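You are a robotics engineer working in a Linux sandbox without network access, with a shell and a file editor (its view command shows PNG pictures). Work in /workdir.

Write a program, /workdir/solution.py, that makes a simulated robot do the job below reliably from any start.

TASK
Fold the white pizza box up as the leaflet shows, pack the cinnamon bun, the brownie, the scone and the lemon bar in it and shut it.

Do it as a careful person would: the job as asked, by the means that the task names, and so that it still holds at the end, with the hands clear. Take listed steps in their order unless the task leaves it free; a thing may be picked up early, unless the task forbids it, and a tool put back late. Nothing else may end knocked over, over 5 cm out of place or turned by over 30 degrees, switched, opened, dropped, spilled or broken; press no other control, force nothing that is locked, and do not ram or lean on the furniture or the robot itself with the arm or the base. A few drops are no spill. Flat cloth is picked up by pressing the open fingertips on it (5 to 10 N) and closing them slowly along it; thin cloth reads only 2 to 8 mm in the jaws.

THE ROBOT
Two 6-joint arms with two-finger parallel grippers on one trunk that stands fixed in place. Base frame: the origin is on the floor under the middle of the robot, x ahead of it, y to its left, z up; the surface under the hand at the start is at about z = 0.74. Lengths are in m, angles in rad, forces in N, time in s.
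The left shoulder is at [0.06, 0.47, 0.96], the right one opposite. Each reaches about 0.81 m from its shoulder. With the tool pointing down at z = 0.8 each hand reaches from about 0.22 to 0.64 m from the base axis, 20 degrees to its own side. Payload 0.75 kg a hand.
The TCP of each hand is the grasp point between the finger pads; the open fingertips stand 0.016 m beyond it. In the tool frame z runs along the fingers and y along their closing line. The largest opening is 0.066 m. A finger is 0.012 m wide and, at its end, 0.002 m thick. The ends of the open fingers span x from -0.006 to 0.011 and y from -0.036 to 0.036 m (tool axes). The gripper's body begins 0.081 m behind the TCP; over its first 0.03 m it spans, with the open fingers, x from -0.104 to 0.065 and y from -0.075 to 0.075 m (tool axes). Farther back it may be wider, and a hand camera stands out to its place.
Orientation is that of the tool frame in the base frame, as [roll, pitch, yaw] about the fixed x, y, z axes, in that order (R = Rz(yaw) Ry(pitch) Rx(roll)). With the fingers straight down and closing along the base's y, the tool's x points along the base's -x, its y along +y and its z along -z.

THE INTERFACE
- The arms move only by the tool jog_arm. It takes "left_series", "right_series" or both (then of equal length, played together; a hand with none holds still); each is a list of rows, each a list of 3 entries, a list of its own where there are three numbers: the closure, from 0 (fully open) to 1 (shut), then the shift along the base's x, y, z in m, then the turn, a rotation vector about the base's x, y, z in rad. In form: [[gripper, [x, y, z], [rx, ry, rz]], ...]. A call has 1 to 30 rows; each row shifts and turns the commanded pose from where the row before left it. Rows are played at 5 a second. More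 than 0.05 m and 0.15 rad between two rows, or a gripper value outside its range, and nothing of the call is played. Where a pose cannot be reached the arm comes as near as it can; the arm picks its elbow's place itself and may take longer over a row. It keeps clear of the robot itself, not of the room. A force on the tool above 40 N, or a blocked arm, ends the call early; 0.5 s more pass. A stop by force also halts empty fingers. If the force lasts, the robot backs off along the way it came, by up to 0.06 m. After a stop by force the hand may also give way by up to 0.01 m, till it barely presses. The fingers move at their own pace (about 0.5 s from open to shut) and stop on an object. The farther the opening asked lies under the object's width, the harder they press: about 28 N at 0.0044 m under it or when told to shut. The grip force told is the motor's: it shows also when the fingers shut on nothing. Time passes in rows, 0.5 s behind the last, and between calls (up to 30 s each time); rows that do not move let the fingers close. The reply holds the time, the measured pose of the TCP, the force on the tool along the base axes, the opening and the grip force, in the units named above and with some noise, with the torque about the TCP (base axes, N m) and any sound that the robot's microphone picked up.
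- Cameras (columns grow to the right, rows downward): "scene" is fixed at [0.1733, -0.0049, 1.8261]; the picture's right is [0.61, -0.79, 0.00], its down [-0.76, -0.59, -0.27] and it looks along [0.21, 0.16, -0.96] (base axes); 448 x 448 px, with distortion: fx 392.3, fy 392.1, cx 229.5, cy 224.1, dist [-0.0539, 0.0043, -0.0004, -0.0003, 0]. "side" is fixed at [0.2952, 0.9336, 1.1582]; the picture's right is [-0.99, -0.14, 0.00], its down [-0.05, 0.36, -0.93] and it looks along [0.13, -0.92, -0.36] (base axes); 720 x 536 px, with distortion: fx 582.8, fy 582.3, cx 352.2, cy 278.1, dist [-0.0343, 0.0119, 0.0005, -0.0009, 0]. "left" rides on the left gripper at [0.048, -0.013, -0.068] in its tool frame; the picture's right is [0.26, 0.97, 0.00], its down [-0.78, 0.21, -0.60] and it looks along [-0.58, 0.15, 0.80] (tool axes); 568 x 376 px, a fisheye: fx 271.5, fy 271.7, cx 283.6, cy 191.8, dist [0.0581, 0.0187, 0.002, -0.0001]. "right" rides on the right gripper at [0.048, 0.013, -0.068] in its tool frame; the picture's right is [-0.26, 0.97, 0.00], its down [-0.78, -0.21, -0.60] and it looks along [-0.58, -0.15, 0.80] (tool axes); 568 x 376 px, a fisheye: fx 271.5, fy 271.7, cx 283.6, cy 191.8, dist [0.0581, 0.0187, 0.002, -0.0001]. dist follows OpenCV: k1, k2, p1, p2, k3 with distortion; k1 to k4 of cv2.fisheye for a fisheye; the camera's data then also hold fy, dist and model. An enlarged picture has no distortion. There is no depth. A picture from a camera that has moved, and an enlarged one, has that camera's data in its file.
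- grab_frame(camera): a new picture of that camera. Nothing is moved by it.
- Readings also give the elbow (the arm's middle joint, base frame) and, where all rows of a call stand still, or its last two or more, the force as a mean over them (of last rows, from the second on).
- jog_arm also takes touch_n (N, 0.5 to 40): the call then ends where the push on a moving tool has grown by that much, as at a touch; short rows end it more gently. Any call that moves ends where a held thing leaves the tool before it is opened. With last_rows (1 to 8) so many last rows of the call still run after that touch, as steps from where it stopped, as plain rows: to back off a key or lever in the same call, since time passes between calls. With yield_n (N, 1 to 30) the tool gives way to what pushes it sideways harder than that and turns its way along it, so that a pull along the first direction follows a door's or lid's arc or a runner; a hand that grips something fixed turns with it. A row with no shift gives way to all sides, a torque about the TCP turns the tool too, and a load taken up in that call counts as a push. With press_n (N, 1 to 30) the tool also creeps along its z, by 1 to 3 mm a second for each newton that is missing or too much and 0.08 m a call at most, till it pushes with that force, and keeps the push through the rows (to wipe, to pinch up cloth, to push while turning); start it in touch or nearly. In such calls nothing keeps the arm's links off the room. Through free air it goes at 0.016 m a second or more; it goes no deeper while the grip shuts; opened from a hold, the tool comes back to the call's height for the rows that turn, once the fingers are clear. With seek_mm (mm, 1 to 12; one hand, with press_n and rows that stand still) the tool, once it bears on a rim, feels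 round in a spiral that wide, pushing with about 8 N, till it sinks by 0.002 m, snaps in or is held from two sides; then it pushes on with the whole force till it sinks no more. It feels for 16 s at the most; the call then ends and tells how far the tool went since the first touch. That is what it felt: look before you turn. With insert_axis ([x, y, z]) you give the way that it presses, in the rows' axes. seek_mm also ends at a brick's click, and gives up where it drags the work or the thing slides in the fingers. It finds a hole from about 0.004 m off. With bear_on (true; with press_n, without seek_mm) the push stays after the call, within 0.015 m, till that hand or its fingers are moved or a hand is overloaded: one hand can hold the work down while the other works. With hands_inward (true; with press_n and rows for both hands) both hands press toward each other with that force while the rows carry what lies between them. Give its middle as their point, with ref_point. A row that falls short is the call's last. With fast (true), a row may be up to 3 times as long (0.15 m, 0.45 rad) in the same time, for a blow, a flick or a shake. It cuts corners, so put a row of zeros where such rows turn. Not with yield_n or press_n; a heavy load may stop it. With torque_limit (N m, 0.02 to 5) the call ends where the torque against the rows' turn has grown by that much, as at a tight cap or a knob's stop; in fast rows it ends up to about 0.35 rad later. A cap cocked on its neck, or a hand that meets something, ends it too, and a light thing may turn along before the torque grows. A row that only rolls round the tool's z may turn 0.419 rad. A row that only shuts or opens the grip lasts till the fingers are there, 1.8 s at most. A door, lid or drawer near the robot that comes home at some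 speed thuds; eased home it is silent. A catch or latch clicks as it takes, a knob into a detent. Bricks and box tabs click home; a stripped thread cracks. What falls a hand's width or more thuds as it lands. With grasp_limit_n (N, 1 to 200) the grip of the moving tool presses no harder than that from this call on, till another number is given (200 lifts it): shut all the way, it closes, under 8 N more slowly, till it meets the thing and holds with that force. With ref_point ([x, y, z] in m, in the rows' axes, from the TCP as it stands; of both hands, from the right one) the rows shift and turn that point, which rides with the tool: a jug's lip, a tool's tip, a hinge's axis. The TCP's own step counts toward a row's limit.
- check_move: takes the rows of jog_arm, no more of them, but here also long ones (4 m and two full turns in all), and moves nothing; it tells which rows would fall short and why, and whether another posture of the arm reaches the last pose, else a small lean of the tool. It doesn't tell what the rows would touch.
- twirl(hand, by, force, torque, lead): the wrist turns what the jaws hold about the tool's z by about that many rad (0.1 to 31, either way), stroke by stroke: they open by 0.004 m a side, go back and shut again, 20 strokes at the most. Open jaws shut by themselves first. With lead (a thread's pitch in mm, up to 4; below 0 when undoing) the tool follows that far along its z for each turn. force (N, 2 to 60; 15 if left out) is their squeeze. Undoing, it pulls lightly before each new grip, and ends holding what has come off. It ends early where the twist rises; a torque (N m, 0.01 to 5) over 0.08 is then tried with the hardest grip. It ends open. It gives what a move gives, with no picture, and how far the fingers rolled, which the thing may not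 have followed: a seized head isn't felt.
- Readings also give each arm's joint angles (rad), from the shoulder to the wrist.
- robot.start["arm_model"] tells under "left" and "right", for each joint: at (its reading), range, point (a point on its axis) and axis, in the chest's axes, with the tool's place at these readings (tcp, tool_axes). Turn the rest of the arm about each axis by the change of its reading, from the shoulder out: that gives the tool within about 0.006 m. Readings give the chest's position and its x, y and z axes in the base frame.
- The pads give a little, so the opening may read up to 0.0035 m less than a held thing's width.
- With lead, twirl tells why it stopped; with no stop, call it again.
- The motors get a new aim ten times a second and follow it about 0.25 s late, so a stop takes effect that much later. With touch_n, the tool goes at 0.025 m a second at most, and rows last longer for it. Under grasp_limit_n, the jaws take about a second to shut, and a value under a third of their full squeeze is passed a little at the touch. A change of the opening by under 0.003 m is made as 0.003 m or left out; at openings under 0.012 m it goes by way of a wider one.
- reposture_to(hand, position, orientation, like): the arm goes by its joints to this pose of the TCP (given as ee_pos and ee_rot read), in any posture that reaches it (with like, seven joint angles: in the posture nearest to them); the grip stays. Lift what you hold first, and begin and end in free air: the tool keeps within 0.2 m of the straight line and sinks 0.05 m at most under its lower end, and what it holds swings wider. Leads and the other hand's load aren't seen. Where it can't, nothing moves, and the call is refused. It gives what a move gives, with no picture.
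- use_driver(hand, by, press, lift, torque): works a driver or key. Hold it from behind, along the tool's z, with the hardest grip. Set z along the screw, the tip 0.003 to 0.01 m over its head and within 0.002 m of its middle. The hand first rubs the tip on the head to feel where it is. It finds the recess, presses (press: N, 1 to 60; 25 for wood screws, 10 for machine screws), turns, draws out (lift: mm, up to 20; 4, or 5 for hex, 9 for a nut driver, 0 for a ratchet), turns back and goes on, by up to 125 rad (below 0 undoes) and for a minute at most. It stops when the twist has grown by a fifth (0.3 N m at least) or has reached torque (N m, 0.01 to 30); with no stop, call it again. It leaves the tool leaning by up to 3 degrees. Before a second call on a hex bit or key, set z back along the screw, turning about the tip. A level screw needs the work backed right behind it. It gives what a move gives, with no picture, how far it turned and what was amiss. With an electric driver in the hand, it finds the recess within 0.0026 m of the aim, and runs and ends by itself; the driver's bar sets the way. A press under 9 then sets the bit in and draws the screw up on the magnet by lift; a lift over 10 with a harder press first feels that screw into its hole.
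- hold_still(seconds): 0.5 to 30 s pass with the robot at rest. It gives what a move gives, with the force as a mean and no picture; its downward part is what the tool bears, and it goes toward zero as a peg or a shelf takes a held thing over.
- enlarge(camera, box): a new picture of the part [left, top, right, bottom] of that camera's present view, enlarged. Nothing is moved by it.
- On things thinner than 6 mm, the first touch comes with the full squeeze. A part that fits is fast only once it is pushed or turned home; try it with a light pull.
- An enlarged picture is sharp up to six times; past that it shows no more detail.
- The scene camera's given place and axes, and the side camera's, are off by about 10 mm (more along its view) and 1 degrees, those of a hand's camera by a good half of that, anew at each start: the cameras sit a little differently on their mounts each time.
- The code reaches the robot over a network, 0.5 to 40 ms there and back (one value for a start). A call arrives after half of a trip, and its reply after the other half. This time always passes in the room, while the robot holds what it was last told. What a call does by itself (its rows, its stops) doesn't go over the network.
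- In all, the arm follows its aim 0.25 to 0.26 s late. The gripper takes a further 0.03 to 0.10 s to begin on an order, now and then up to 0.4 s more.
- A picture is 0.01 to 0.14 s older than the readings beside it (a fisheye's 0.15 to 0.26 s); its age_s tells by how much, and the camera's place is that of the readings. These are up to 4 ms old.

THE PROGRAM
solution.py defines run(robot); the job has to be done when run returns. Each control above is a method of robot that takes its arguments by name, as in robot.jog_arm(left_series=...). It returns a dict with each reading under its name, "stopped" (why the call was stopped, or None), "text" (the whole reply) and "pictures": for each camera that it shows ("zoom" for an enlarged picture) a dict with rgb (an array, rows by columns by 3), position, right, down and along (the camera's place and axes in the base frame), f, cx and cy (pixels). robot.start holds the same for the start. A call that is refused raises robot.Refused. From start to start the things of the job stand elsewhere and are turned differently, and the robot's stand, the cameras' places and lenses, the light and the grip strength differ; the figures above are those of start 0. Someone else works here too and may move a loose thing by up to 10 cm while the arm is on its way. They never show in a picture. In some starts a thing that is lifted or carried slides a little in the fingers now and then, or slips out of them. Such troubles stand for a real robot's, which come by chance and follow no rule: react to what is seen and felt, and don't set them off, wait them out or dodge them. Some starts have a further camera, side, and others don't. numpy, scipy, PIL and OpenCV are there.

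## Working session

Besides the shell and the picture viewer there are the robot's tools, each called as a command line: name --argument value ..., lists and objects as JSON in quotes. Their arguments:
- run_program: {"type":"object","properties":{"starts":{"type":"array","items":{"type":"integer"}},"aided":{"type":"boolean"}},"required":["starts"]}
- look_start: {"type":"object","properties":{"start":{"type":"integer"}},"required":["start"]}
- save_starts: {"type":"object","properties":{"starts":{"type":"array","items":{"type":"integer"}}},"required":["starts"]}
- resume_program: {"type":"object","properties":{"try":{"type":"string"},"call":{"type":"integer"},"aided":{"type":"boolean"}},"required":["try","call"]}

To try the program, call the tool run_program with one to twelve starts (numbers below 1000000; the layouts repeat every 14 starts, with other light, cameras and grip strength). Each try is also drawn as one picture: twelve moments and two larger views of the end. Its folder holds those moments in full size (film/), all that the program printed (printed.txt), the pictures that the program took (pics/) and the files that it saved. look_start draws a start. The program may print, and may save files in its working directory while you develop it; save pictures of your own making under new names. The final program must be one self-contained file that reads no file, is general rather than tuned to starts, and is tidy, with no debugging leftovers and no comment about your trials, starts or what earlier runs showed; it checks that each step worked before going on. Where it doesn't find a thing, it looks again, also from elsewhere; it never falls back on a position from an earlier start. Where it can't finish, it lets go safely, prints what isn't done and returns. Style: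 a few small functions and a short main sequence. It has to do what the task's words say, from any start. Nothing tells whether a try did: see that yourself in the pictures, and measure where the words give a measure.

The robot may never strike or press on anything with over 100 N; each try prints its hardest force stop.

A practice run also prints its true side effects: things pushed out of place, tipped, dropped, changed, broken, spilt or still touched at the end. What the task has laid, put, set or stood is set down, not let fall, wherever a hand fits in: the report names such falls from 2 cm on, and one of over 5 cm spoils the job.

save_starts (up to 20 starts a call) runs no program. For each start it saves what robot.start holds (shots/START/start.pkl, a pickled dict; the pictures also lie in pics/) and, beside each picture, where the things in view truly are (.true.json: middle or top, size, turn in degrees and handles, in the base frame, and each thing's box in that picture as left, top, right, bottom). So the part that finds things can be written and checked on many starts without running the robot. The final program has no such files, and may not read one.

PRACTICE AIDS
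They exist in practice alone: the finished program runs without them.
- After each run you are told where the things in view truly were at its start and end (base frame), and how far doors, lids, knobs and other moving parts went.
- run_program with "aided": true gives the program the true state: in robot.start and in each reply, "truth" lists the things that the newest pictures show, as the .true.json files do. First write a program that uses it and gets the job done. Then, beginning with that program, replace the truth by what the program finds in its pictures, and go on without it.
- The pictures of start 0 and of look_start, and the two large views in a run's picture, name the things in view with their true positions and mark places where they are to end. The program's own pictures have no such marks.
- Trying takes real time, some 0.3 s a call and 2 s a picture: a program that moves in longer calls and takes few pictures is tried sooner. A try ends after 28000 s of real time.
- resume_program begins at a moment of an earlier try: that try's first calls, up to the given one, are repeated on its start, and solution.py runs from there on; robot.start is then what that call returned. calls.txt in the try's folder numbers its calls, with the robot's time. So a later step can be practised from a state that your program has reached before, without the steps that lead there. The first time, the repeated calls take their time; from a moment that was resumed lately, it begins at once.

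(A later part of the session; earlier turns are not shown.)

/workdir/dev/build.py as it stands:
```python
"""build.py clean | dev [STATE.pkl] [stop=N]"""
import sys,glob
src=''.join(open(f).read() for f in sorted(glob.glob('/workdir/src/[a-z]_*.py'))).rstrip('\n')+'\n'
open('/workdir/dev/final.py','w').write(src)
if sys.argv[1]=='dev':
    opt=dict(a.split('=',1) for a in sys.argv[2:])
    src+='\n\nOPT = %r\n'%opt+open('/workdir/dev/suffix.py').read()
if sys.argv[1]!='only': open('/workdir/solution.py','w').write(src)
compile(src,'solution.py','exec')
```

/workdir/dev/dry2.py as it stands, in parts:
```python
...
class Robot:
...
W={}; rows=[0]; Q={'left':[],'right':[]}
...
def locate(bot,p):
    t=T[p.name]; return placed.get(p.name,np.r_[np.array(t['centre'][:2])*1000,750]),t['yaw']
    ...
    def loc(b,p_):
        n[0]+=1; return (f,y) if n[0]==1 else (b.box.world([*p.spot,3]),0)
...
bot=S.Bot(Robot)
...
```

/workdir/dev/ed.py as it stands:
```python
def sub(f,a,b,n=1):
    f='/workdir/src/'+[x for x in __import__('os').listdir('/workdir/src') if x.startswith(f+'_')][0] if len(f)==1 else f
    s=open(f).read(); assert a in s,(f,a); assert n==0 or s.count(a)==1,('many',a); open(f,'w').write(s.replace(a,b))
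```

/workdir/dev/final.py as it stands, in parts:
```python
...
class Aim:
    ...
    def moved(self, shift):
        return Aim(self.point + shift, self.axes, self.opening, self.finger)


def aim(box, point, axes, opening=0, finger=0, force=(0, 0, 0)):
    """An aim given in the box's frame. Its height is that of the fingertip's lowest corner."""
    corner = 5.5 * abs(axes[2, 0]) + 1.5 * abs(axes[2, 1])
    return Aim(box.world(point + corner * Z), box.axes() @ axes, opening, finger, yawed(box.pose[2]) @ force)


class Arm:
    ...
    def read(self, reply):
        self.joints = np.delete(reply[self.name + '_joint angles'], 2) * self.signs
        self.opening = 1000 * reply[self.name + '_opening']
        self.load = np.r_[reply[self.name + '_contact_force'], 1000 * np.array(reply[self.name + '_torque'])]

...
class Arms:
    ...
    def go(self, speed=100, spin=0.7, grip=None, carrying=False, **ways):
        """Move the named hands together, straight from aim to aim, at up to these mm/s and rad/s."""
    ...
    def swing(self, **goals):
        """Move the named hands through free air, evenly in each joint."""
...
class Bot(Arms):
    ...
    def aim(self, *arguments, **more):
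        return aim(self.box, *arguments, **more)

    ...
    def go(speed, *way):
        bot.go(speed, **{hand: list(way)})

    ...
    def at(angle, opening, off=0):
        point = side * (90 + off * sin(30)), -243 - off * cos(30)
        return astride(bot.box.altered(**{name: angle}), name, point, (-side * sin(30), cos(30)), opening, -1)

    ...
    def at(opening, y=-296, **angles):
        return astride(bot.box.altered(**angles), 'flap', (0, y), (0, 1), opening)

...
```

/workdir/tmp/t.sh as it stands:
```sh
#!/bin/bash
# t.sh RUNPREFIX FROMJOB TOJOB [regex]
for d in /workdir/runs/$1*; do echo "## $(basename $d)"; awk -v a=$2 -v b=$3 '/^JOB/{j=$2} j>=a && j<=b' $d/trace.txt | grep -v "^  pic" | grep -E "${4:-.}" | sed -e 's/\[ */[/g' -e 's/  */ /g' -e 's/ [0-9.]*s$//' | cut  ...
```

```bash
cd /workdir && cat dev/dry2.py
```

```text
import sys,pickle,glob; sys.path.append('/workdir/dev')
import numpy as np, cv2, final as S, clear as C
from scipy.spatial import cKDTree
np.set_printoptions(linewidth=220,suppress=True,precision=1)
N=int(sys.argv[1]); verbose=len(sys.argv)>2
start=pickle.load(open(f'/workdir/shots/{N}/start.pkl','rb')); park=pickle.load(open(glob.glob(f'/workdir/runs/056_start{14+N}/parked.pkl')[0],'rb')) if N<12 else None
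class Robot:
    class Refused(Exception): pass
    start=start
W={}; rows=[0]; Q={'left':[],'right':[]}
def parts(a,q=None,op=None):
    q=a.wanted if q is None else q; p,R=a.tool(q); return C.parts(a.name,p/1000,R,(a.aim.opening if op is None else op)/1000,q)
def call(s,control,**k):
    if control=='reposture_to': s.arms[k['hand']].joints=np.delete(k['like'],2)*s.arms[k['hand']].signs
    if control=='hold_still': rows[0]+=5*k['seconds']
    if control=='jog_arm':
        rows[0]+=len(k.get('left_series') or k['right_series'])+3
        for a in s.arms.values(): a.joints=a.wanted; a.opening=max(a.aim.opening,8.5)
    return dict(stopped=None,text='')
S.Arms.call=call
_play=S.Arms.play
def play(s,steps,grip=None,carrying=False):
    now={h:(a.wanted,a.aim) for h,a in s.arms.items()}
    for k,st in enumerate(steps):
        for h,(q,g) in st.items():
            if np.abs(q-now[h][0]).max()>0.5: print('   JUMP',h,now[h][0],q)
        now.update(st); A={h:parts(s.arms[h],q,g.opening) for h,(q,g) in now.items()}
        line=sys._getframe(1)
        while line.f_code.co_name in('go','swing','rise','step_aside'): line=line.f_back
        for h in st:
            d,n=C.static(A[h]); W[h[0]]=min(W.get(h[0],(9,'')),(d,n+':%d'%line.f_lineno)); Q[h].append(now[h][0])
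            if sys._getframe(1).f_code.co_name=='swing':
                for name,(R,t) in s.box.frames().items():
                    poly=S.PANELS[name][3].astype('f4')
                    for a,P in A[h].items():
                        L=(s.box.local(P*1000)-t)@R; dz=np.abs(L[:,2]-1.5)-1.5; m=(dz<15)&(L[:,:2]>poly.min(0)-15).all(1)&(L[:,:2]<poly.max(0)+15).all(1)
                        if m.any():
                            dp=np.array([-cv2.pointPolygonTest(poly,(float(x),float(y)),True) for x,y in L[m,:2]]); key='sw%s%d'%(h[0],line.f_lineno)
                            W[key]=min(W.get(key,(9,'')),(np.hypot(np.maximum(dp,0),np.maximum(dz[m],0)).min()/1000,key+':'+a+'/'+name))
        if k%2==0 and np.linalg.norm(s.left.tool(now['left'][0])[0]-s.right.tool(now['right'][0])[0])<400:
            d,n=C.handhand(A['left'],A['right']); W['hh']=min(W.get('hh',(9,'')),(d,n+':%d'%line.f_lineno))
    _play(s,steps,grip)
S.Arms.play=play
def look(s,ranges={},slack=20,**e): s.box=s.box.altered(**e); return 0
S.Bot.look=look
def scene_view(s,centre=None,size=0): return S.View(park['scene'] if centre is None else park['food'])
S.Bot.scene_view=scene_view
T={t['name']:t for t in __import__('json').load(open(f'/workdir/shots/{N}/pics/000_scene.true.json'))} if park is None else {t['name']:t for t in park['truth']}
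def find_blank(bot):
    for h,a in bot.arms.items(): bot.reposture(h,a.aside())
    B=T['white pizza box']; bot.box=S.Box([B['centre'][0]*1000,B['centre'][1]*1000,S.wrap(B['yaw']-180)])
    if park:
        v=S.View(park['blank']); bot.box=S.fit_box(S.Plan(v,bot.box.world([0,-70,0]),310,1.5),bot.box,{}); v.align(bot.box,(6,3,2)); bot.scene.eye,bot.scene.axes=v.eye,v.axes
    return True
def calibrate(bot):
    for hand,arm in bot.arms.items():
        p=start['pictures'][hand]; v=S.View(p); a0=S.Arm(hand,start); t,R=a0.tool(a0.joints); e,Ax=R.T@(v.eye-t),R.T@v.axes; out=[]
        for point,lx,ly,cl in S.SHOTS[hand]:
            g=bot.aim(point,S.leaning(lx,ly,S.yawed(cl)@S.X),66)
            if not arm.reaches(g): out.append('-'); continue
            bot.swing(**{hand:g}); v.eye,v.axes=g.tcp()+g.axes@e,g.axes@Ax; px=v.project(bot.box.world(S.BORDER))
            m=(px>5).all(1)&(px<[563,300]).all(1); n=S.BORDER_NORMALS[m]; out.append('%d/%d'%(m.sum(),np.linalg.eigvalsh(n.T@n)[1]))
        bot.step_aside(hand); print('  ',hand,*out)
    return True
placed={}
def locate(bot,p):
    t=T[p.name]; return placed.get(p.name,np.r_[np.array(t['centre'][:2])*1000,750]),t['yaw']
def pack(bot,p):
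    f,y=locate(bot,p); n=[0]
    def loc(b,p_):
        n[0]+=1; return (f,y) if n[0]==1 else (b.box.world([*p.spot,3]),0)
    S.locate=loc; S.Bot.hand_view=lambda s,h:(None,None); S.find_pastry=lambda *a:(1,f,y); return S.pack(bot,p)
S.find_pastries=lambda bot:{p.name:(1,*locate(bot,p)) for p in S.PASTRIES}
_survey=S.survey
def survey(bot):
    if bot.obstacles is None:
        _survey(bot); plan,room=bot.obstacles; im=np.clip(plan.take(plan.view.rgb)[...,::-1],0,255).astype('u1').copy(); im[np.abs(room)<5]=(0,0,255)
        for pl,col in ((S.OPEN_PLACE,(255,0,0)),(S.FRONT_PLACE,(0,160,0)),(S.PACKING_PLACE,(255,0,255))):
            b=S.Box(S.free_place(bot,*pl)); print('   place',b.pose); cv2.polylines(im,[plan.project(b.world(np.c_[pl[1],np.zeros(len(pl[1]))])).astype('i4')],True,col)
        cv2.imwrite(f'/workdir/tmp/room{N}.png',np.ascontiguousarray(im.transpose(1,0,2)[::-1,::-1][40:290]))
    else: bot.step_aside(*S.HANDS)
    return True
S.survey=survey
bot=S.Bot(Robot)
for what,step,*args in S.JOB:
    step={'find_blank':find_blank,'calibrate':calibrate,'pack':pack}.get(step.__name__,step); W.clear(); r0=rows[0]
    for q in Q.values(): q.clear()
    try: ok=step(bot,*args)
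    except S.Failed as e:
        import traceback; tb=traceback.extract_tb(e.__traceback__); ok='FAILED %s @%s'%(e,[(f.name,f.lineno) for f in tb[1:3]])
    bad=[ '%d:%s'%(v[0]*1000,v[1]) for k,v in W.items() if v[0]<(0.012 if k[:2]=='sw' else 0.015)]
    if verbose or ok is not True and ok is not np.True_ or bad: print('%-26s'%what[:26],ok,bot.box.pose,'%ds'%((rows[0]-r0)/5),*bad,*(['%s el%.2f p%.2f r%.1f..%.1f'%(h[0],np.array(q)[:,2].min(),np.array(q)[:,4].min(),np.array(q)[:,5].min(),np.array(q)[:,5].max()) for h,q in Q.items() if q] if verbose else []))
    if isinstance(ok,str) and not verbose: break
print('total',rows[0]/5)
```

```bash
cd /workdir && python3 - <<'E'
s=open('dev/dry2.py').read()
s=s.replace("def loc(b,p_):","def loc(b,p_,*areas):")
s=s.replace("a.opening=max(a.aim.opening,8.5)","a.opening=max(a.aim.opening,44 if W.get('food') else 8.5)")
s=s.replace("f,y=locate(bot,p); n=[0]","f,y=locate(bot,p); n=[0]; W['food']=(9,'')")
open('dev/dry2.py','w').write(s)
E
python3 dev/dry2.py 3 2>&1 | tail -7 | cut -c1-150; nproc
```

```text
raise the front wall       True [400. -75.   0.] 36s 12:f-/fish:1026
roll the front wall over   True [400. -75.   0.] 41s 13:f-/fish:1040
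turn the flap in           True [400. -75.   0.] 23s 0:swr1165:f+/flap
   JUMP right [ 0.5  0.4  2.1 -0.8  0.3 -0.3] [ 0.6  0.4  2.2 -1.5  0.3  0.4]
   JUMP right [ 0.6  0.4  2.2 -1.5  0.3  0.4] [ 0.6  0.5  2.2 -2.   0.4  1. ]
pack the lemon bar         FAILED the lemon bar is not in the fingers @[('pack', 72), ('pack', 1277)] [390.  20.   0.] 8s
total 607.2
2
```

```bash
cd /workdir && sed -i "s/44 if W.get/42 if W.get/" dev/dry2.py && python3 - <<'E'
import sys; sys.path.append('dev')
from ed import sub
sub('f',"""    bot.swing(right=at(60, -370, flap=15))
    bot.go(right=at(60, flap=15))""","""    bot.swing(right=at(60, -385, flap=15).moved(30 * Z))
    bot.go(right=[at(60, -360, flap=15), at(60, flap=15)])""")
E
python3 dev/build.py dev; python3 dev/dry2.py 3 2>&1 | tail -7 | cut -c1-150
```

```text
fold the near side wall    True [ 403. -132.    0.] 32s 7:rail/platform:942
raise the front wall       True [400. -75.   0.] 36s 12:f-/fish:1026
roll the front wall over   True [400. -75.   0.] 41s 13:f-/fish:1040
turn the flap in           True [400. -75.   0.] 24s 0:swr1165:f+/flap
   JUMP right [ 0.5  0.4  2.1 -0.8  0.3 -0.3] [ 0.6  0.4  2.2 -1.5  0.3  0.4]
   JUMP right [ 0.6  0.4  2.2 -1.5  0.3  0.4] [ 0.6  0.5  2.2 -2.   0.4  1. ]
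total 705.8
```

run_program --starts '[32,33,34,35,39,41,42,44]' --aided true

```text
start 32: the program ran to its end; ended at 896 s after 454 calls; force stops 0; side effects: none; picture: runs/063_start32/film.png
truly, at the start (base frame, m): white pizza box middle [0.369, -0.051, 0.741], turned -174.0 degrees; cinnamon bun middle [0.473, 0.325, 0.762], turned 91.0 degrees; white pizza box inside top [0.369, -0.053, 0.743], turned -174.0 degrees; brownie middle [0.473, 0.236, 0.761], turned 97.0 degrees; scone middle [0.381, 0.233, 0.763], turned 111.0 degrees; lemon bar middle [0.38, 0.322, 0.76], turned 176.0 degrees; bun board middle [0.427, 0.279, 0.745], turned -89.0 degrees; white pizza box right side middle [0.268, -0.063, 0.741], turned to -0.0 degrees (shut 90.0, open 0.0); white pizza box right front ear middle [0.256, 0.044, 0.741], turned to -0.0 degrees (shut 90.0, open 0.0); white pizza box front wall middle [0.357, 0.055, 0.741], turned to -0.0 degrees (shut 90.0, open 0.0); white pizza box wall top middle [0.354, 0.084, 0.741], turned to -0.0 degrees (shut 90.0, open 0.0); white pizza box inner wall middle [0.351, 0.112, 0.741], turned to 0.0 degrees (shut 90.0, open 0.0); white pizza box right back ear middle [0.28, -0.169, 0.741], turned to 0.0 degrees (shut 90.0, open 0.0); towel middle [0.618, 0.485, 0.756], its own corners [[0.672, 0.586, 0.745], [0.535, 0.564, 0.742], [0.542, 0.367, 0.743], [0.694, 0.416, 0.741]], 26% lying open; white pizza box back wall middle [0.381, -0.158, 0.741], turned to -0.0 degrees (shut 90.0, open 0.0); white pizza box left side middle [0.471, -0.04, 0.741], turned to -0.0 degrees (shut 90.0, open 0.0)
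truly, at the end (base frame, m): white pizza box middle [0.394, 0.02, 0.741], turned -179.0 degrees; cinnamon bun middle [0.366, -0.017, 0.755], turned 91.0 degrees; white pizza box inside top [0.394, 0.018, 0.743], turned -179.0 degrees; brownie middle [0.361, 0.041, 0.754], turned 92.0 degrees; scone middle [0.421, 0.041, 0.757], turned 109.0 degrees; lemon bar middle [0.428, -0.028, 0.753], turned 91.0 degrees; bun board middle [0.427, 0.279, 0.745], turned -89.0 degrees
truly, parts that move: white pizza box right side turns from 90 (shut) to 0 (open) degrees: -0 at the start, -0 to 150.6 on the way, 89.3 at the end; white pizza box right front ear turns from 90 (shut) to 0 (open) degrees: -0 at the start, -43.6 to 155.7 on the way, 89.6 at the end; white pizza box front wall turns from 90 (shut) to 0 (open) degrees: -0 at the start, -0 to 91.8 on the way, 89.5 at the end; white pizza box wall top turns from 90 (shut) to 0 (open) degrees: -0 at the start, -0.1 to 97.3 on the way, 88 at the end; white pizza box inner wall turns from 90 (shut) to 0 (open) degrees: 0 at the start, 0 to 110.6 on the way, 92.5 at the end; white pizza box right back ear turns from 90 (shut) to 0 (open) degrees: 0 at the start, -43.6 to 155.4 on the way, 89.5 at the end; white pizza box back wall turns from 90 (shut) to 0 (open) degrees: -0 at the start, -1.9 to 90.5 on the way, 87.5 at the end; white pizza box left side turns from 90 (shut) to 0 (open) degrees: -0 at the start, -0 to 153.8 on the way, 89.3 at the end
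Could not pack the scone: the scone is not under the hand.
The box is folded, packed and shut.

start 33: the program ran to its end; ended at 892 s after 445 calls; force stops 0; side effects: none; picture: runs/063_start33/film.png
truly, at the start (base frame, m): white pizza box middle [0.471, -0.064, 0.741], turned -162.0 degrees; cinnamon bun middle [0.458, 0.333, 0.762], turned 99.0 degrees; white pizza box inside top [0.471, -0.066, 0.743], turned -162.0 degrees; brownie middle [0.47, 0.245, 0.761], turned 105.0 degrees; scone middle [0.379, 0.23, 0.763], turned 119.0 degrees; lemon bar middle [0.366, 0.318, 0.76], turned -176.0 degrees; bun board middle [0.418, 0.281, 0.745], turned -81.0 degrees; white pizza box right front ear middle [0.34, 0.006, 0.741], turned to -0.0 degrees (shut 90.0, open 0.0); white pizza box right side middle [0.374, -0.096, 0.741], turned to -0.0 degrees (shut 90.0, open 0.0); white pizza box front wall middle [0.437, 0.038, 0.741], turned to -0.0 degrees (shut 90.0, open 0.0); white pizza box wall top middle [0.428, 0.065, 0.741], turned to -0.0 degrees (shut 90.0, open 0.0); white pizza box inner wall middle [0.419, 0.092, 0.741], turned to 0.0 degrees (shut 90.0, open 0.0); white pizza box right back ear middle [0.408, -0.198, 0.741], turned to 0.0 degrees (shut 90.0, open 0.0); white pizza box back wall middle [0.505, -0.166, 0.741], turned to -0.0 degrees (shut 90.0, open 0.0); white pizza box left front ear middle [0.534, 0.07, 0.741], turned to -0.0 degrees (shut 90.0, open 0.0); white pizza box left side middle [0.568, -0.032, 0.741], turned to -0.0 degrees (shut 90.0, open 0.0)
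truly, at the end (base frame, m): white pizza box middle [0.38, 0.021, 0.741], turned -180.0 degrees; cinnamon bun middle [0.354, -0.012, 0.755], turned 101.0 degrees; white pizza box inside top [0.38, 0.02, 0.743], turned -180.0 degrees; brownie middle [0.347, 0.047, 0.754], turned 90.0 degrees; scone middle [0.41, 0.045, 0.757], turned 118.0 degrees; lemon bar middle [0.413, -0.014, 0.753], turned -91.0 degrees; bun board middle [0.418, 0.281, 0.745], turned -81.0 degrees
truly, parts that move: white pizza box right front ear turns from 90 (shut) to 0 (open) degrees: -0 at the start, -58.8 to 155.1 on the way, 89.6 at the end; white pizza box right side turns from 90 (shut) to 0 (open) degrees: -0 at the start, -0 to 154.8 on the way, 89.5 at the end; white pizza box front wall turns from 90 (shut) to 0 (open) degrees: -0 at the start, -0 to 91.3 on the way, 89.5 at the end; white pizza box wall top turns from 90 (shut) to 0 (open) degrees: -0 at the start, -0.1 to 97.2 on the way, 91 at the end; white pizza box inner wall turns from 90 (shut) to 0 (open) degrees: 0 at the start, 0 to 110.3 on the way, 89.5 at the end; white pizza box right back ear turns from 90 (shut) to 0 (open) degrees: 0 at the start, -58.7 to 153.9 on the way, 89.4 at the end; white pizza box back wall turns from 90 (shut) to 0 (open) degrees: -0 at the start, -1.8 to 90.5 on the way, 87.6 at the end; white pizza box left front ear turns from 90 (shut) to 0 (open) degrees: -0 at the start, -60.4 to 156.1 on the way, 89.6 at the end
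The box is folded, packed and shut.

start 34: the program ran to its end; ended at 912 s after 449 calls; force stops 0; side effects: none; picture: runs/063_start34/film.png
truly, at the start (base frame, m): white pizza box middle [0.449, -0.088, 0.741], turned 157.0 degrees; cinnamon bun middle [0.328, 0.352, 0.762], turned -176.0 degrees; white pizza box inside top [0.448, -0.09, 0.743], turned 157.0 degrees; brownie middle [0.417, 0.355, 0.761], turned -170.0 degrees; scone middle [0.424, 0.264, 0.763], turned -156.0 degrees; lemon bar middle [0.335, 0.259, 0.76], turned -91.0 degrees; bun board middle [0.376, 0.308, 0.745], turned 4.0 degrees; white pizza box right side middle [0.355, -0.048, 0.741], turned to -0.0 degrees (shut 90.0, open 0.0); white pizza box right back ear middle [0.313, -0.147, 0.741], turned to 0.0 degrees (shut 90.0, open 0.0); white pizza box right front ear middle [0.397, 0.05, 0.741], turned to -0.0 degrees (shut 90.0, open 0.0); white pizza box back wall middle [0.407, -0.187, 0.741], turned to -0.0 degrees (shut 90.0, open 0.0); white pizza box right lid wing middle [0.281, -0.248, 0.741], turned to 0.0 degrees (shut 90.0, open 0.0); white pizza box front wall middle [0.491, 0.01, 0.741], turned to -0.0 degrees (shut 90.0, open 0.0); white pizza box wall top middle [0.503, 0.037, 0.741], turned to -0.0 degrees (shut 90.0, open 0.0); white pizza box inner wall middle [0.514, 0.063, 0.741], turned to 0.0 degrees (shut 90.0, open 0.0); white pizza box lid middle [0.367, -0.281, 0.741], turned to 0.0 degrees (shut 90.0, open 0.0)
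truly, at the end (base frame, m): white pizza box middle [0.389, 0.02, 0.741], turned -180.0 degrees; cinnamon bun middle [0.364, -0.018, 0.755], turned -176.0 degrees; white pizza box inside top [0.389, 0.019, 0.743], turned -180.0 degrees; brownie middle [0.356, 0.044, 0.754], turned -179.0 degrees; scone middle [0.418, 0.049, 0.757], turned -160.0 degrees; lemon bar middle [0.422, -0.02, 0.753], turned -89.0 degrees; bun board middle [0.376, 0.308, 0.745], turned 4.0 degrees
truly, parts that move: white pizza box right side turns from 90 (shut) to 0 (open) degrees: -0 at the start, -0 to 151.4 on the way, 88.7 at the end; white pizza box right back ear turns from 90 (shut) to 0 (open) degrees: 0 at the start, -46.7 to 152.9 on the way, 89.7 at the end; white pizza box right front ear turns from 90 (shut) to 0 (open) degrees: -0 at the start, -46.8 to 154.8 on the way, 89.6 at the end; white pizza box back wall turns from 90 (shut) to 0 (open) degrees: -0 at the start, -2 to 90.5 on the way, 87.6 at the end; white pizza box right lid wing turns from 90 (shut) to 0 (open) degrees: 0 at the start, 0 to 148.2 on the way, 87.9 at the end; white pizza box front wall turns from 90 (shut) to 0 (open) degrees: -0 at the start, -0 to 90.9 on the way, 89.5 at the end; white pizza box wall top turns from 90 (shut) to 0 (open) degrees: -0 at the start, -0.2 to 97.6 on the way, 87 at the end; white pizza box inner wall turns from 90 (shut) to 0 (open) degrees: 0 at the start, 0 to 110.7 on the way, 93.4 at the end
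The box is folded, packed and shut.

start 35: the program ran to its end; ended at 782 s after 369 calls; force stops 0; side effects: none; picture: runs/063_start35/film.png
truly, at the start (base frame, m): white pizza box middle [0.447, -0.067, 0.741], turned 160.0 degrees; cinnamon bun middle [0.484, 0.341, 0.762], turned 87.0 degrees; white pizza box inside top [0.446, -0.068, 0.743], turned 160.0 degrees; brownie middle [0.478, 0.252, 0.761], turned 93.0 degrees; scone middle [0.386, 0.256, 0.763], turned 107.0 degrees; lemon bar middle [0.391, 0.345, 0.76], turned 172.0 degrees; bun board middle [0.435, 0.298, 0.745], turned -93.0 degrees; white pizza box right side middle [0.351, -0.031, 0.741], turned to -0.0 degrees (shut 90.0, open 0.0); white pizza box right back ear middle [0.314, -0.132, 0.741], turned to 0.0 degrees (shut 90.0, open 0.0); white pizza box right front ear middle [0.388, 0.069, 0.741], turned to -0.0 degrees (shut 90.0, open 0.0); white pizza box back wall middle [0.41, -0.167, 0.741], turned to -0.0 degrees (shut 90.0, open 0.0); white pizza box front wall middle [0.484, 0.034, 0.741], turned to -0.0 degrees (shut 90.0, open 0.0); white pizza box wall top middle [0.494, 0.061, 0.741], turned to -0.0 degrees (shut 90.0, open 0.0); white pizza box inner wall middle [0.504, 0.088, 0.741], turned to 0.0 degrees (shut 90.0, open 0.0); white pizza box left side middle [0.543, -0.102, 0.741], turned to -0.0 degrees (shut 90.0, open 0.0); white pizza box right lid wing middle [0.288, -0.234, 0.741], turned to 0.0 degrees (shut 90.0, open 0.0)
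truly, at the end (base frame, m): white pizza box middle [0.412, -0.064, 0.741], turned -178.0 degrees; cinnamon bun middle [0.484, 0.341, 0.762], turned 87.0 degrees; white pizza box inside top [0.412, -0.066, 0.743], turned -178.0 degrees; brownie middle [0.478, 0.252, 0.761], turned 93.0 degrees; scone middle [0.386, 0.256, 0.763], turned 107.0 degrees; lemon bar middle [0.391, 0.345, 0.76], turned 172.0 degrees; white pizza box lid flap middle [0.422, -0.359, 0.777], turned to 56.3 degrees (shut 90.0, open 0.0); white pizza box right lid wing middle [0.342, -0.277, 0.772], turned to 76.2 degrees (shut 90.0, open 0.0); white pizza box lid middle [0.419, -0.273, 0.752], turned to -0.7 degrees (shut 90.0, open 0.0); bun board middle [0.435, 0.298, 0.745], turned -93.0 degrees; white pizza box left lid wing middle [0.489, -0.272, 0.772], turned to 94.5 degrees (shut 90.0, open 0.0); white pizza box right back ear middle [0.367, -0.144, 0.766], turned to 90.5 degrees (shut 90.0, open 0.0); white pizza box back wall middle [0.416, -0.171, 0.744], turned to 5.3 degrees (shut 90.0, open 0.0)
truly, parts that move: white pizza box right side turns from 90 (shut) to 0 (open) degrees: -0 at the start, -0 to 155.3 on the way, 91.3 at the end; white pizza box right back ear turns from 90 (shut) to 0 (open) degrees: 0 at the start, -60.5 to 155.2 on the way, 90.5 at the end; white pizza box right front ear turns from 90 (shut) to 0 (open) degrees: -0 at the start, -60.5 to 157 on the way, 89.6 at the end; white pizza box back wall turns from 90 (shut) to 0 (open) degrees: -0 at the start, -1.9 to 39.8 on the way, 5.3 at the end; white pizza box front wall turns from 90 (shut) to 0 (open) degrees: -0 at the start, -0 to 91.3 on the way, 89.5 at the end; white pizza box wall top turns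 from 90 (shut) to 0 (open) degrees: -0 at the start, -0.1 to 97.5 on the way, 81.6 at the end; white pizza box inner wall turns from 90 (shut) to 0 (open) degrees: 0 at the start, 0 to 107.4 on the way, 97.5 at the end; white pizza box left side turns from 90 (shut) to 0 (open) degrees: -0 at the start, -0 to 148.9 on the way, 88.9 at the end
Could not crease the near wing yet.
Could not crease the near wing yet.
Could not crease the near wing yet.
Not done: crease the near wing; stand the lid up; pack the cinnamon bun; pack the lemon bar; pack the brownie; pack the scone; shut the lid

start 39: the program ran to its end; ended at 899 s after 447 calls; force stops 0; side effects: none; picture: runs/063_start39/film.png
truly, at the start (base frame, m): white pizza box middle [0.386, -0.029, 0.741], turned 171.0 degrees; cinnamon bun middle [0.267, 0.449, 0.762], turned -171.0 degrees; white pizza box inside top [0.386, -0.03, 0.743], turned 171.0 degrees; brownie middle [0.355, 0.46, 0.761], turned -165.0 degrees; scone middle [0.37, 0.37, 0.763], turned -151.0 degrees; lemon bar middle [0.282, 0.357, 0.76], turned -86.0 degrees; white pizza box right front ear middle [0.302, 0.093, 0.741], turned to -0.0 degrees (shut 90.0, open 0.0); white pizza box right side middle [0.285, -0.013, 0.741], turned to -0.0 degrees (shut 90.0, open 0.0); white pizza box front wall middle [0.403, 0.077, 0.741], turned to -0.0 degrees (shut 90.0, open 0.0); white pizza box wall top middle [0.407, 0.106, 0.741], turned to -0.0 degrees (shut 90.0, open 0.0); white pizza box inner wall middle [0.411, 0.134, 0.741], turned to 0.0 degrees (shut 90.0, open 0.0); white pizza box right back ear middle [0.269, -0.118, 0.741], turned to 0.0 degrees (shut 90.0, open 0.0); bun board middle [0.318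, 0.409, 0.745], turned 9.0 degrees; white pizza box back wall middle [0.369, -0.135, 0.741], turned to -0.0 degrees (shut 90.0, open 0.0); white pizza box left front ear middle [0.503, 0.062, 0.741], turned to -0.0 degrees (shut 90.0, open 0.0); white pizza box left side middle [0.487, -0.044, 0.741], turned to -0.0 degrees (shut 90.0, open 0.0)
truly, at the end (base frame, m): white pizza box middle [0.382, 0.024, 0.741], turned -179.0 degrees; cinnamon bun middle [0.36, -0.012, 0.755], turned -170.0 degrees; white pizza box inside top [0.382, 0.022, 0.743], turned -179.0 degrees; brownie middle [0.35, 0.05, 0.754], turned -177.0 degrees; scone middle [0.41, 0.05, 0.757], turned -152.0 degrees; lemon bar middle [0.418, -0.018, 0.753], turned -90.0 degrees; bun board middle [0.318, 0.409, 0.745], turned 9.0 degrees; towel middle [0.518, 0.535, 0.756], its own corners [[0.572, 0.636, 0.745], [0.435, 0.614, 0.742], [0.442, 0.417, 0.743], [0.594, 0.466, 0.741]], 26% lying open
truly, parts that move: white pizza box right front ear turns from 90 (shut) to 0 (open) degrees: -0 at the start, -59.7 to 155.1 on the way, 89.6 at the end; white pizza box right side turns from 90 (shut) to 0 (open) degrees: -0 at the start, -0 to 155.1 on the way, 89.3 at the end; white pizza box front wall turns from 90 (shut) to 0 (open) degrees: -0 at the start, -0 to 91.6 on the way, 89.5 at the end; white pizza box wall top turns from 90 (shut) to 0 (open) degrees: -0 at the start, -0.1 to 97.2 on the way, 85.8 at the end; white pizza box inner wall turns from 90 (shut) to 0 (open) degrees: 0 at the start, 0 to 107 on the way, 94.7 at the end; white pizza box right back ear turns from 90 (shut) to 0 (open) degrees: 0 at the start, -59.6 to 155.8 on the way, 89.5 at the end; white pizza box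 back wall turns from 90 (shut) to 0 (open) degrees: -0 at the start, -1.8 to 90.5 on the way, 87.5 at the end; white pizza box left front ear turns from 90 (shut) to 0 (open) degrees: -0 at the start, -31.8 to 155.8 on the way, 89.6 at the end
The box is folded, packed and shut.

start 41: the program ran to its end; ended at 975 s after 484 calls; force stops 0; side effects: none; picture: runs/063_start41/film.png
truly, at the start (base frame, m): white pizza box middle [0.459, 0.002, 0.741], turned -176.0 degrees; cinnamon bun middle [0.468, 0.335, 0.762], turned 66.0 degrees; white pizza box inside top [0.459, 0.001, 0.743], turned -176.0 degrees; brownie middle [0.431, 0.254, 0.761], turned 72.0 degrees; scone middle [0.346, 0.289, 0.763], turned 86.0 degrees; lemon bar middle [0.382, 0.371, 0.76], turned 151.0 degrees; bun board middle [0.407, 0.312, 0.745], turned -114.0 degrees; white pizza box right side middle [0.357, -0.005, 0.741], turned to -0.0 degrees (shut 90.0, open 0.0); white pizza box right back ear middle [0.364, -0.111, 0.741], turned to 0.0 degrees (shut 90.0, open 0.0); white pizza box right front ear middle [0.35, 0.103, 0.741], turned to -0.0 degrees (shut 90.0, open 0.0); white pizza box inner wall middle [0.447, 0.167, 0.741], turned to 0.0 degrees (shut 90.0, open 0.0); white pizza box front wall middle [0.451, 0.109, 0.741], turned to -0.0 degrees (shut 90.0, open 0.0); white pizza box back wall middle [0.466, -0.105, 0.741], turned to -0.0 degrees (shut 90.0, open 0.0); white pizza box wall top middle [0.449, 0.138, 0.741], turned to -0.0 degrees (shut 90.0, open 0.0); white pizza box right lid wing middle [0.382, -0.216, 0.741], turned to 0.0 degrees (shut 90.0, open 0.0); white pizza box lid middle [0.473, -0.206, 0.741], turned to 0.0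 degrees (shut 90.0, open 0.0)
truly, at the end (base frame, m): white pizza box middle [0.39, 0.083, 0.741], turned -171.0 degrees; cinnamon bun middle [0.366, 0.046, 0.755], turned 73.0 degrees; white pizza box inside top [0.39, 0.081, 0.743], turned -171.0 degrees; brownie middle [0.353, 0.106, 0.754], turned 100.0 degrees; scone middle [0.417, 0.111, 0.756], turned 96.0 degrees; lemon bar middle [0.431, 0.058, 0.753], turned 90.0 degrees; bun board middle [0.407, 0.312, 0.745], turned -114.0 degrees; white pizza box wall top middle [0.378, 0.161, 0.793], turned to 83.0 degrees (shut 90.0, open 0.0); white pizza box right front ear middle [0.331, 0.153, 0.768], turned to 89.9 degrees (shut 90.0, open 0.0); white pizza box front wall middle [0.378, 0.164, 0.767], turned to 89.5 degrees (shut 90.0, open 0.0); white pizza box inner wall middle [0.379, 0.157, 0.768], turned to 96.1 degrees (shut 90.0, open 0.0); white pizza box left front ear middle [0.426, 0.168, 0.768], turned to 89.6 degrees (shut 90.0, open 0.0)
truly, parts that move: white pizza box right side turns from 90 (shut) to 0 (open) degrees: -0 at the start, -0 to 154.2 on the way, 88.7 at the end; white pizza box right back ear turns from 90 (shut) to 0 (open) degrees: 0 at the start, -56.6 to 155.9 on the way, 104.2 at the end; white pizza box right front ear turns from 90 (shut) to 0 (open) degrees: -0 at the start, -56.6 to 156.7 on the way, 89.9 at the end; white pizza box inner wall turns from 90 (shut) to 0 (open) degrees: 0 at the start, 0 to 110 on the way, 96.1 at the end; white pizza box front wall turns from 90 (shut) to 0 (open) degrees: -0 at the start, -0 to 91.9 on the way, 89.5 at the end; white pizza box back wall turns from 90 (shut) to 0 (open) degrees: -0 at the start, -2 to 90.5 on the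 way, 63.5 at the end; white pizza box wall top turns from 90 (shut) to 0 (open) degrees: -0 at the start, -0.1 to 97.6 on the way, 83 at the end; white pizza box right lid wing turns from 90 (shut) to 0 (open) degrees: 0 at the start, 0 to 152.2 on the way, 85.3 at the end
Could not shut the lid yet.
Could not shut the lid: the box does not look as it should.
Could not shut the lid: the box does not look as it should.
Not done: shut the lid

start 42: the program ran to its end; ended at 164 s after 136 calls; force stops 0; side effects: none; picture: runs/063_start42/film.png
truly, at the start (base frame, m): white pizza box middle [0.433, -0.027, 0.741], turned 160.0 degrees; cinnamon bun middle [0.441, 0.375, 0.762], turned 114.0 degrees; white pizza box inside top [0.433, -0.029, 0.743], turned 160.0 degrees; brownie middle [0.475, 0.293, 0.761], turned 120.0 degrees; scone middle [0.392, 0.254, 0.763], turned 134.0 degrees; lemon bar middle [0.356, 0.336, 0.76], turned -161.0 degrees; white pizza box right side middle [0.337, 0.007, 0.741], turned to -0.0 degrees (shut 90.0, open 0.0); white pizza box right back ear middle [0.302, -0.093, 0.741], turned to 0.0 degrees (shut 90.0, open 0.0); bun board middle [0.416, 0.315, 0.745], turned -66.0 degrees; white pizza box back wall middle [0.397, -0.128, 0.741], turned to -0.0 degrees (shut 90.0, open 0.0); white pizza box right front ear middle [0.374, 0.108, 0.741], turned to -0.0 degrees (shut 90.0, open 0.0); white pizza box right lid wing middle [0.276, -0.197, 0.741], turned to 0.0 degrees (shut 90.0, open 0.0); white pizza box front wall middle [0.47, 0.074, 0.741], turned to -0.0 degrees (shut 90.0, open 0.0); white pizza box lid middle [0.363, -0.224, 0.741], turned to 0.0 degrees (shut 90.0, open 0.0); white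 pizza box wall top middle [0.479, 0.101, 0.741], turned to -0.0 degrees (shut 90.0, open 0.0); white pizza box left side middle [0.53, -0.062, 0.741], turned to -0.0 degrees (shut 90.0, open 0.0)
truly, at the end (base frame, m): white pizza box middle [0.39, -0.085, 0.742], turned 174.0 degrees; cinnamon bun middle [0.441, 0.375, 0.762], turned 114.0 degrees; white pizza box inside top [0.39, -0.087, 0.743], turned 174.0 degrees; brownie middle [0.475, 0.293, 0.761], turned 120.0 degrees; scone middle [0.392, 0.254, 0.763], turned 134.0 degrees; lemon bar middle [0.356, 0.336, 0.76], turned -161.0 degrees; white pizza box lid flap middle [0.359, -0.39, 0.741], turned to 0.0 degrees (shut 90.0, open 0.0); white pizza box right lid wing middle [0.278, -0.287, 0.742], turned to 0.0 degrees (shut 90.0, open 0.0); white pizza box lid middle [0.369, -0.293, 0.742], turned to -0.0 degrees (shut 90.0, open 0.0); bun board middle [0.416, 0.315, 0.745], turned -66.0 degrees; white pizza box left lid wing middle [0.46, -0.306, 0.742], turned to 0.0 degrees (shut 90.0, open 0.0); white pizza box right back ear middle [0.278, -0.181, 0.742], turned to 0.0 degrees (shut 90.0, open 0.0); white pizza box back wall middle [0.379, -0.192, 0.742], turned to 0.0 degrees (shut 90.0, open 0.0)
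truly, parts that move: white pizza box right side turns from 90 (shut) to 0 (open) degrees: -0 at the start, -0 to -0 on the way, 0 at the end; white pizza box right back ear turns from 90 (shut) to 0 (open) degrees: 0 at the start, 0 to 0 on the way, 0 at the end; white pizza box back wall turns from 90 (shut) to 0 (open) degrees: -0 at the start, -0 to -0 on the way, 0 at the end; white pizza box right front ear turns from 90 (shut) to 0 (open) degrees: -0 at the start, -0 to -0 on the way, 0 at the end; white pizza box right lid wing turns from 90 (shut) to 0 (open) degrees: 0 at the start, 0 to 0 on the way, 0 at the end; white pizza box front wall turns from 90 (shut) to 0 (open) degrees: -0 at the start, -0 to -0 on the way, -0 at the end; white pizza box lid turns from 90 (shut) to 0 (open) degrees: 0 at the start, 0 to 0 on the way, -0 at the end; white pizza box wall top turns from 90 (shut) to 0 (open) degrees: -0 at the start, -0.2 to 0.2 on the way, 0.2 at the end
Could not calibrate the arms yet.
Could not calibrate the arms yet.
Could not calibrate the arms yet.
Not done: calibrate the arms; place the blank; fold the near side wall; fold the far side wall; fold the far back ear; fold the near back ear; fold the far front ear; fold the near front ear; raise the front wall; roll the front wall over; raise the back wall; turn the far wing in; turn the near wing in; turn the flap in; crease the far wing; crease the near wing; stand the lid up; pack the cinnamon bun; pack the lemon bar; pack the brownie; pack the scone; shut the lid

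start 44: the program ran to its end; ended at 914 s after 456 calls; force stops 0; side effects: none; picture: runs/063_start44/film.png
truly, at the start (base frame, m): white pizza box middle [0.418, -0.05, 0.741], turned 150.0 degrees; cinnamon bun middle [0.378, 0.405, 0.762], turned 90.0 degrees; white pizza box inside top [0.417, -0.051, 0.743], turned 150.0 degrees; brownie middle [0.376, 0.316, 0.761], turned 96.0 degrees; scone middle [0.284, 0.315, 0.763], turned 110.0 degrees; lemon bar middle [0.285, 0.404, 0.76], turned 175.0 degrees; white pizza box right side middle [0.329, 0.002, 0.741], turned to -0.0 degrees (shut 90.0, open 0.0); white pizza box right back ear middle [0.275, -0.09, 0.741], turned to 0.0 degrees (shut 90.0, open 0.0); white pizza box right front ear middle [0.384, 0.094, 0.741], turned to -0.0 degrees (shut 90.0, open 0.0); bun board middle [0.331, 0.36, 0.745], turned -90.0 degrees; white pizza box back wall middle [0.363, -0.143, 0.741], turned to -0.0 degrees (shut 90.0, open 0.0); white pizza box front wall middle [0.472, 0.043, 0.741], turned to -0.0 degrees (shut 90.0, open 0.0); white pizza box right lid wing middle [0.231, -0.187, 0.741], turned to 0.0 degrees (shut 90.0, open 0.0); white pizza box wall top middle [0.486, 0.067, 0.741], turned to -0.0 degrees (shut 90.0, open 0.0); white pizza box inner wall middle [0.501, 0.092, 0.741], turned to 0.0 degrees (shut 90.0, open 0.0); white pizza box lid middle [0.312, -0.23, 0.741], turned to 0.0 degrees (shut 90.0, open 0.0)
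truly, at the end (base frame, m): white pizza box middle [0.385, 0.016, 0.741], turned -179.0 degrees; cinnamon bun middle [0.359, -0.022, 0.755], turned 89.0 degrees; white pizza box inside top [0.385, 0.014, 0.743], turned -179.0 degrees; brownie middle [0.352, 0.042, 0.754], turned 92.0 degrees; scone middle [0.415, 0.043, 0.757], turned 107.0 degrees; lemon bar middle [0.419, -0.027, 0.753], turned 90.0 degrees; bun board middle [0.331, 0.36, 0.745], turned -90.0 degrees; towel middle [0.518, 0.535, 0.756], its own corners [[0.572, 0.636, 0.745], [0.435, 0.614, 0.742], [0.442, 0.417, 0.743], [0.594, 0.466, 0.741]], 26% lying open
truly, parts that move: white pizza box right side turns from 90 (shut) to 0 (open) degrees: -0 at the start, -0 to 154.3 on the way, 89.5 at the end; white pizza box right back ear turns from 90 (shut) to 0 (open) degrees: 0 at the start, -56.9 to 155.4 on the way, 89.4 at the end; white pizza box right front ear turns from 90 (shut) to 0 (open) degrees: -0 at the start, -56.9 to 154.6 on the way, 89.6 at the end; white pizza box back wall turns from 90 (shut) to 0 (open) degrees: -0 at the start, -1.9 to 90.5 on the way, 87.6 at the end; white pizza box front wall turns from 90 (shut) to 0 (open) degrees: -0 at the start, -0 to 91.3 on the way, 89.5 at the end; white pizza box right lid wing turns from 90 (shut) to 0 (open) degrees: 0 at the start, 0 to 147.6 on the way, 87.9 at the end; white pizza box wall top turns from 90 (shut) to 0 (open) degrees: -0 at the start, -0.1 to 90.4 on the way, 86.1 at the end; white pizza box inner wall turns from 90 (shut) to 0 (open) degrees: 0 at the start, 0 to 108.1 on the way, 94.3 at the end
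The box is folded, packed and shut.
```

```bash
cd /workdir && tmp/t.sh 063_start42 0 3 "JOB|!!|>>|^ +L|fit_arms|align|left \[|right \[" | cut -c1-150 | head -60; tmp/t.sh 063_start32 22 22 "food|!!" | cut -c1-120
```

```text
## 063_start42
JOB 0 find the blank call 0
 L2 [444.5 -62. -20.5] moved [-0.5 -2. -0.5] mis 0.14 err [11.5 -35. -0.5]
 align True [344. 345. 119.5 0.1] [22.7 -16.4 -12.3] [0.6 1. -0.3]
JOB 1 slide the blank into reach call 4
 L3 [444.5 -62.3 -20.5] moved [-0. -0.3 -0. ] mis 0.01 err [11.5 -35.3 -0.5]
 L6 [444.2 -62.7 -20.7] moved [-0.3 -0.3 -0.1] mis 0.01 err [11.2 -35.7 -0.7]
 L7 [399.5 -119.2 -6.7] moved [-3.5 12.8 -6.7] mis 0.05 err [9.5 -34.2 -0.7]
JOB 2 calibrate the arms call 19
 L8 [399.6 -119.4 -6.6] moved [0.1 -0.2 0.1] mis 0.01 err [9.6 -34.4 -0.6]
 align False [93. 130. 6.6 0.5] [-127.2 48.8 -12.9] [-13.8 -27.3 5.2]
 align False [121. 167. 18.4 0.6] [-116.6 66.7 -67. ] [-17.1 -33.5 0.2]
 align False [136. 173. 20.9 0.5] [-68.9 49.7 -120.2] [-17. -32.2 -1.7]
 align False [118. 165. 11.5 0.4] [-36.8 78.8 -101.5] [-18.2 -25.8 -5.6]
 align False [92. 132. 19.4 0.5] [-54.7 38.7 -65.1] [-10.8 -19.2 -0.9]
 align True [208. 208. 73.1 0.1] [12.5 -52.9 -10.7] [-0.3 0.9 10.4]
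 align True [95. 95. 43.8 0.1] [24.6 -41.2 -9.2] [-4. 1.1 9.5]
 align False [64. 121. 21. 0.9] [34. 25.9 -93.5] [-12.3 -11.4 -7.6]
 align True [109. 109. 38.6 0.1] [24. -30. -12.4] [-1.7 3.3 9.8]
 align True [138. 138. 39.1 0.1] [18.7 -26.2 -17.6] [-0.8 5.8 9. ]
 !! not yet
 L19 [399.5 -119.5 -6.6] moved [-0.1 -0.1 0. ] mis 0.01 err [9.5 -34.5 -0.6]
 align False [94. 132. 6.9 0.4] [-123.5 52.4 -15.3] [-14. -26.6 4.8]
 align False [122. 165. 16.4 0.6] [-116.4 66.3 -68.4] [-17. -33.2 0.5]
 align False [101. 133. 13.9 0.4] [-100. -39.1 -109.4] [-14.5 -33.4 0.4]
 align False [114. 156. 19.3 0.5] [-45.7 86.4 -101.1] [-17.6 -28.9 -6.8]
 align False [94. 123. 14.6 0.4] [-47.9 54.4 -62.9] [-10.8 -17.9 -0.7]
 align True [206. 206. 72.1 0.1] [12.2 -52.8 -10.8] [-0.3 0.9 10.5]
 align True [95. 95. 43.8 0.1] [24.4 -41.8 -9.4] [-3.9 1. 9.6]
 align False [63. 128. 16.1 1. ] [27.9 24.7 -89.7] [-11.7 -11.4 -6.8]
 align True [109. 109. 38.6 0.1] [24.9 -30.1 -12.8] [-1.7 3.5 9.9]
 align True [138. 138. 40.1 0.1] [18.3 -26. -17.4] [-0.7 5.8 9.1]
 !! not yet
 L30 [399.6 -119.5 -6.6] moved [0.1 -0. -0.1] mis 0.01 err [9.6 -34.5 -0.6]
 align False [101. 133. 8.2 0.5] [-121.5 48.4 -12.2] [-13.4 -26.3 4.8]
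 align False [125. 167. 16.6 0.5] [-119.1 70.3 -70.2] [-17.3 -33.9 0.6]
 align False [155. 205. 14.6 0.4] [-52.8 89.1 -154.9] [-21.8 -38.1 -7.5]
 align False [109. 141. 17.2 0.4] [-79.5 1.4 -83.2] [-13.7 -26.5 0.4]
 align False [90. 126. 15.9 0.4] [-50.3 59.7 -68.7] [-11.5 -19.3 -1.2]
 align True [206. 207. 71.7 0.1] [12.4 -53.2 -10.7] [-0.3 0.9 10.4]
 align True [98. 98. 44.9 0.1] [24.4 -41.4 -9.3] [-4. 0.9 9.4]
 align False [63. 126. 18.9 1. ] [29.8 25.4 -93.1] [-12.2 -11.9 -7.2]
 align True [110. 110. 38.8 0.1] [24.9 -30.3 -12.7] [-1.7 3.5 9.8]
 align True [139. 139. 40.1 0.1] [18.7 -26.2 -17.6] [-0.7 5.9 9. ]
 !! not yet
## 063_start32
 food scone 0.98 [376.1 232.6 750. ] 0 err [-4.9 -0.4] yaw 111.0 tilt 0
 food scone 0.98 [377.1 232.6 750. ] 0 err [-3.9 -0.4] yaw 111.0 tilt 0
 food scone 0.25 [357.1 249.6 750. ] 0 err [-107.9 1.6] yaw 113.0 tilt 0
 !! Failed('the scone is not under the hand')
 food scone 0.99 [460.1 247.6 750. ] 0 err [-4.9 -0.4] yaw 113.0 tilt 0
 food scone 0.98 [460.1 247.6 750. ] 0 err [-4.9 -0.4] yaw 113.0 tilt 0
 food scone 0.96 [460.1 247.6 750. ] 0 err [-4.9 -0.4] yaw 113.0 tilt 0
 food scone 0.97 [414.9 44.7 750. ] 0 err [-6.1 -1.3] yaw 109.0 tilt 0
 food scone 0.97 [416.9 45.7 743. ] 0 err [-4.1 -0.3] yaw 109.0 tilt 0
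```

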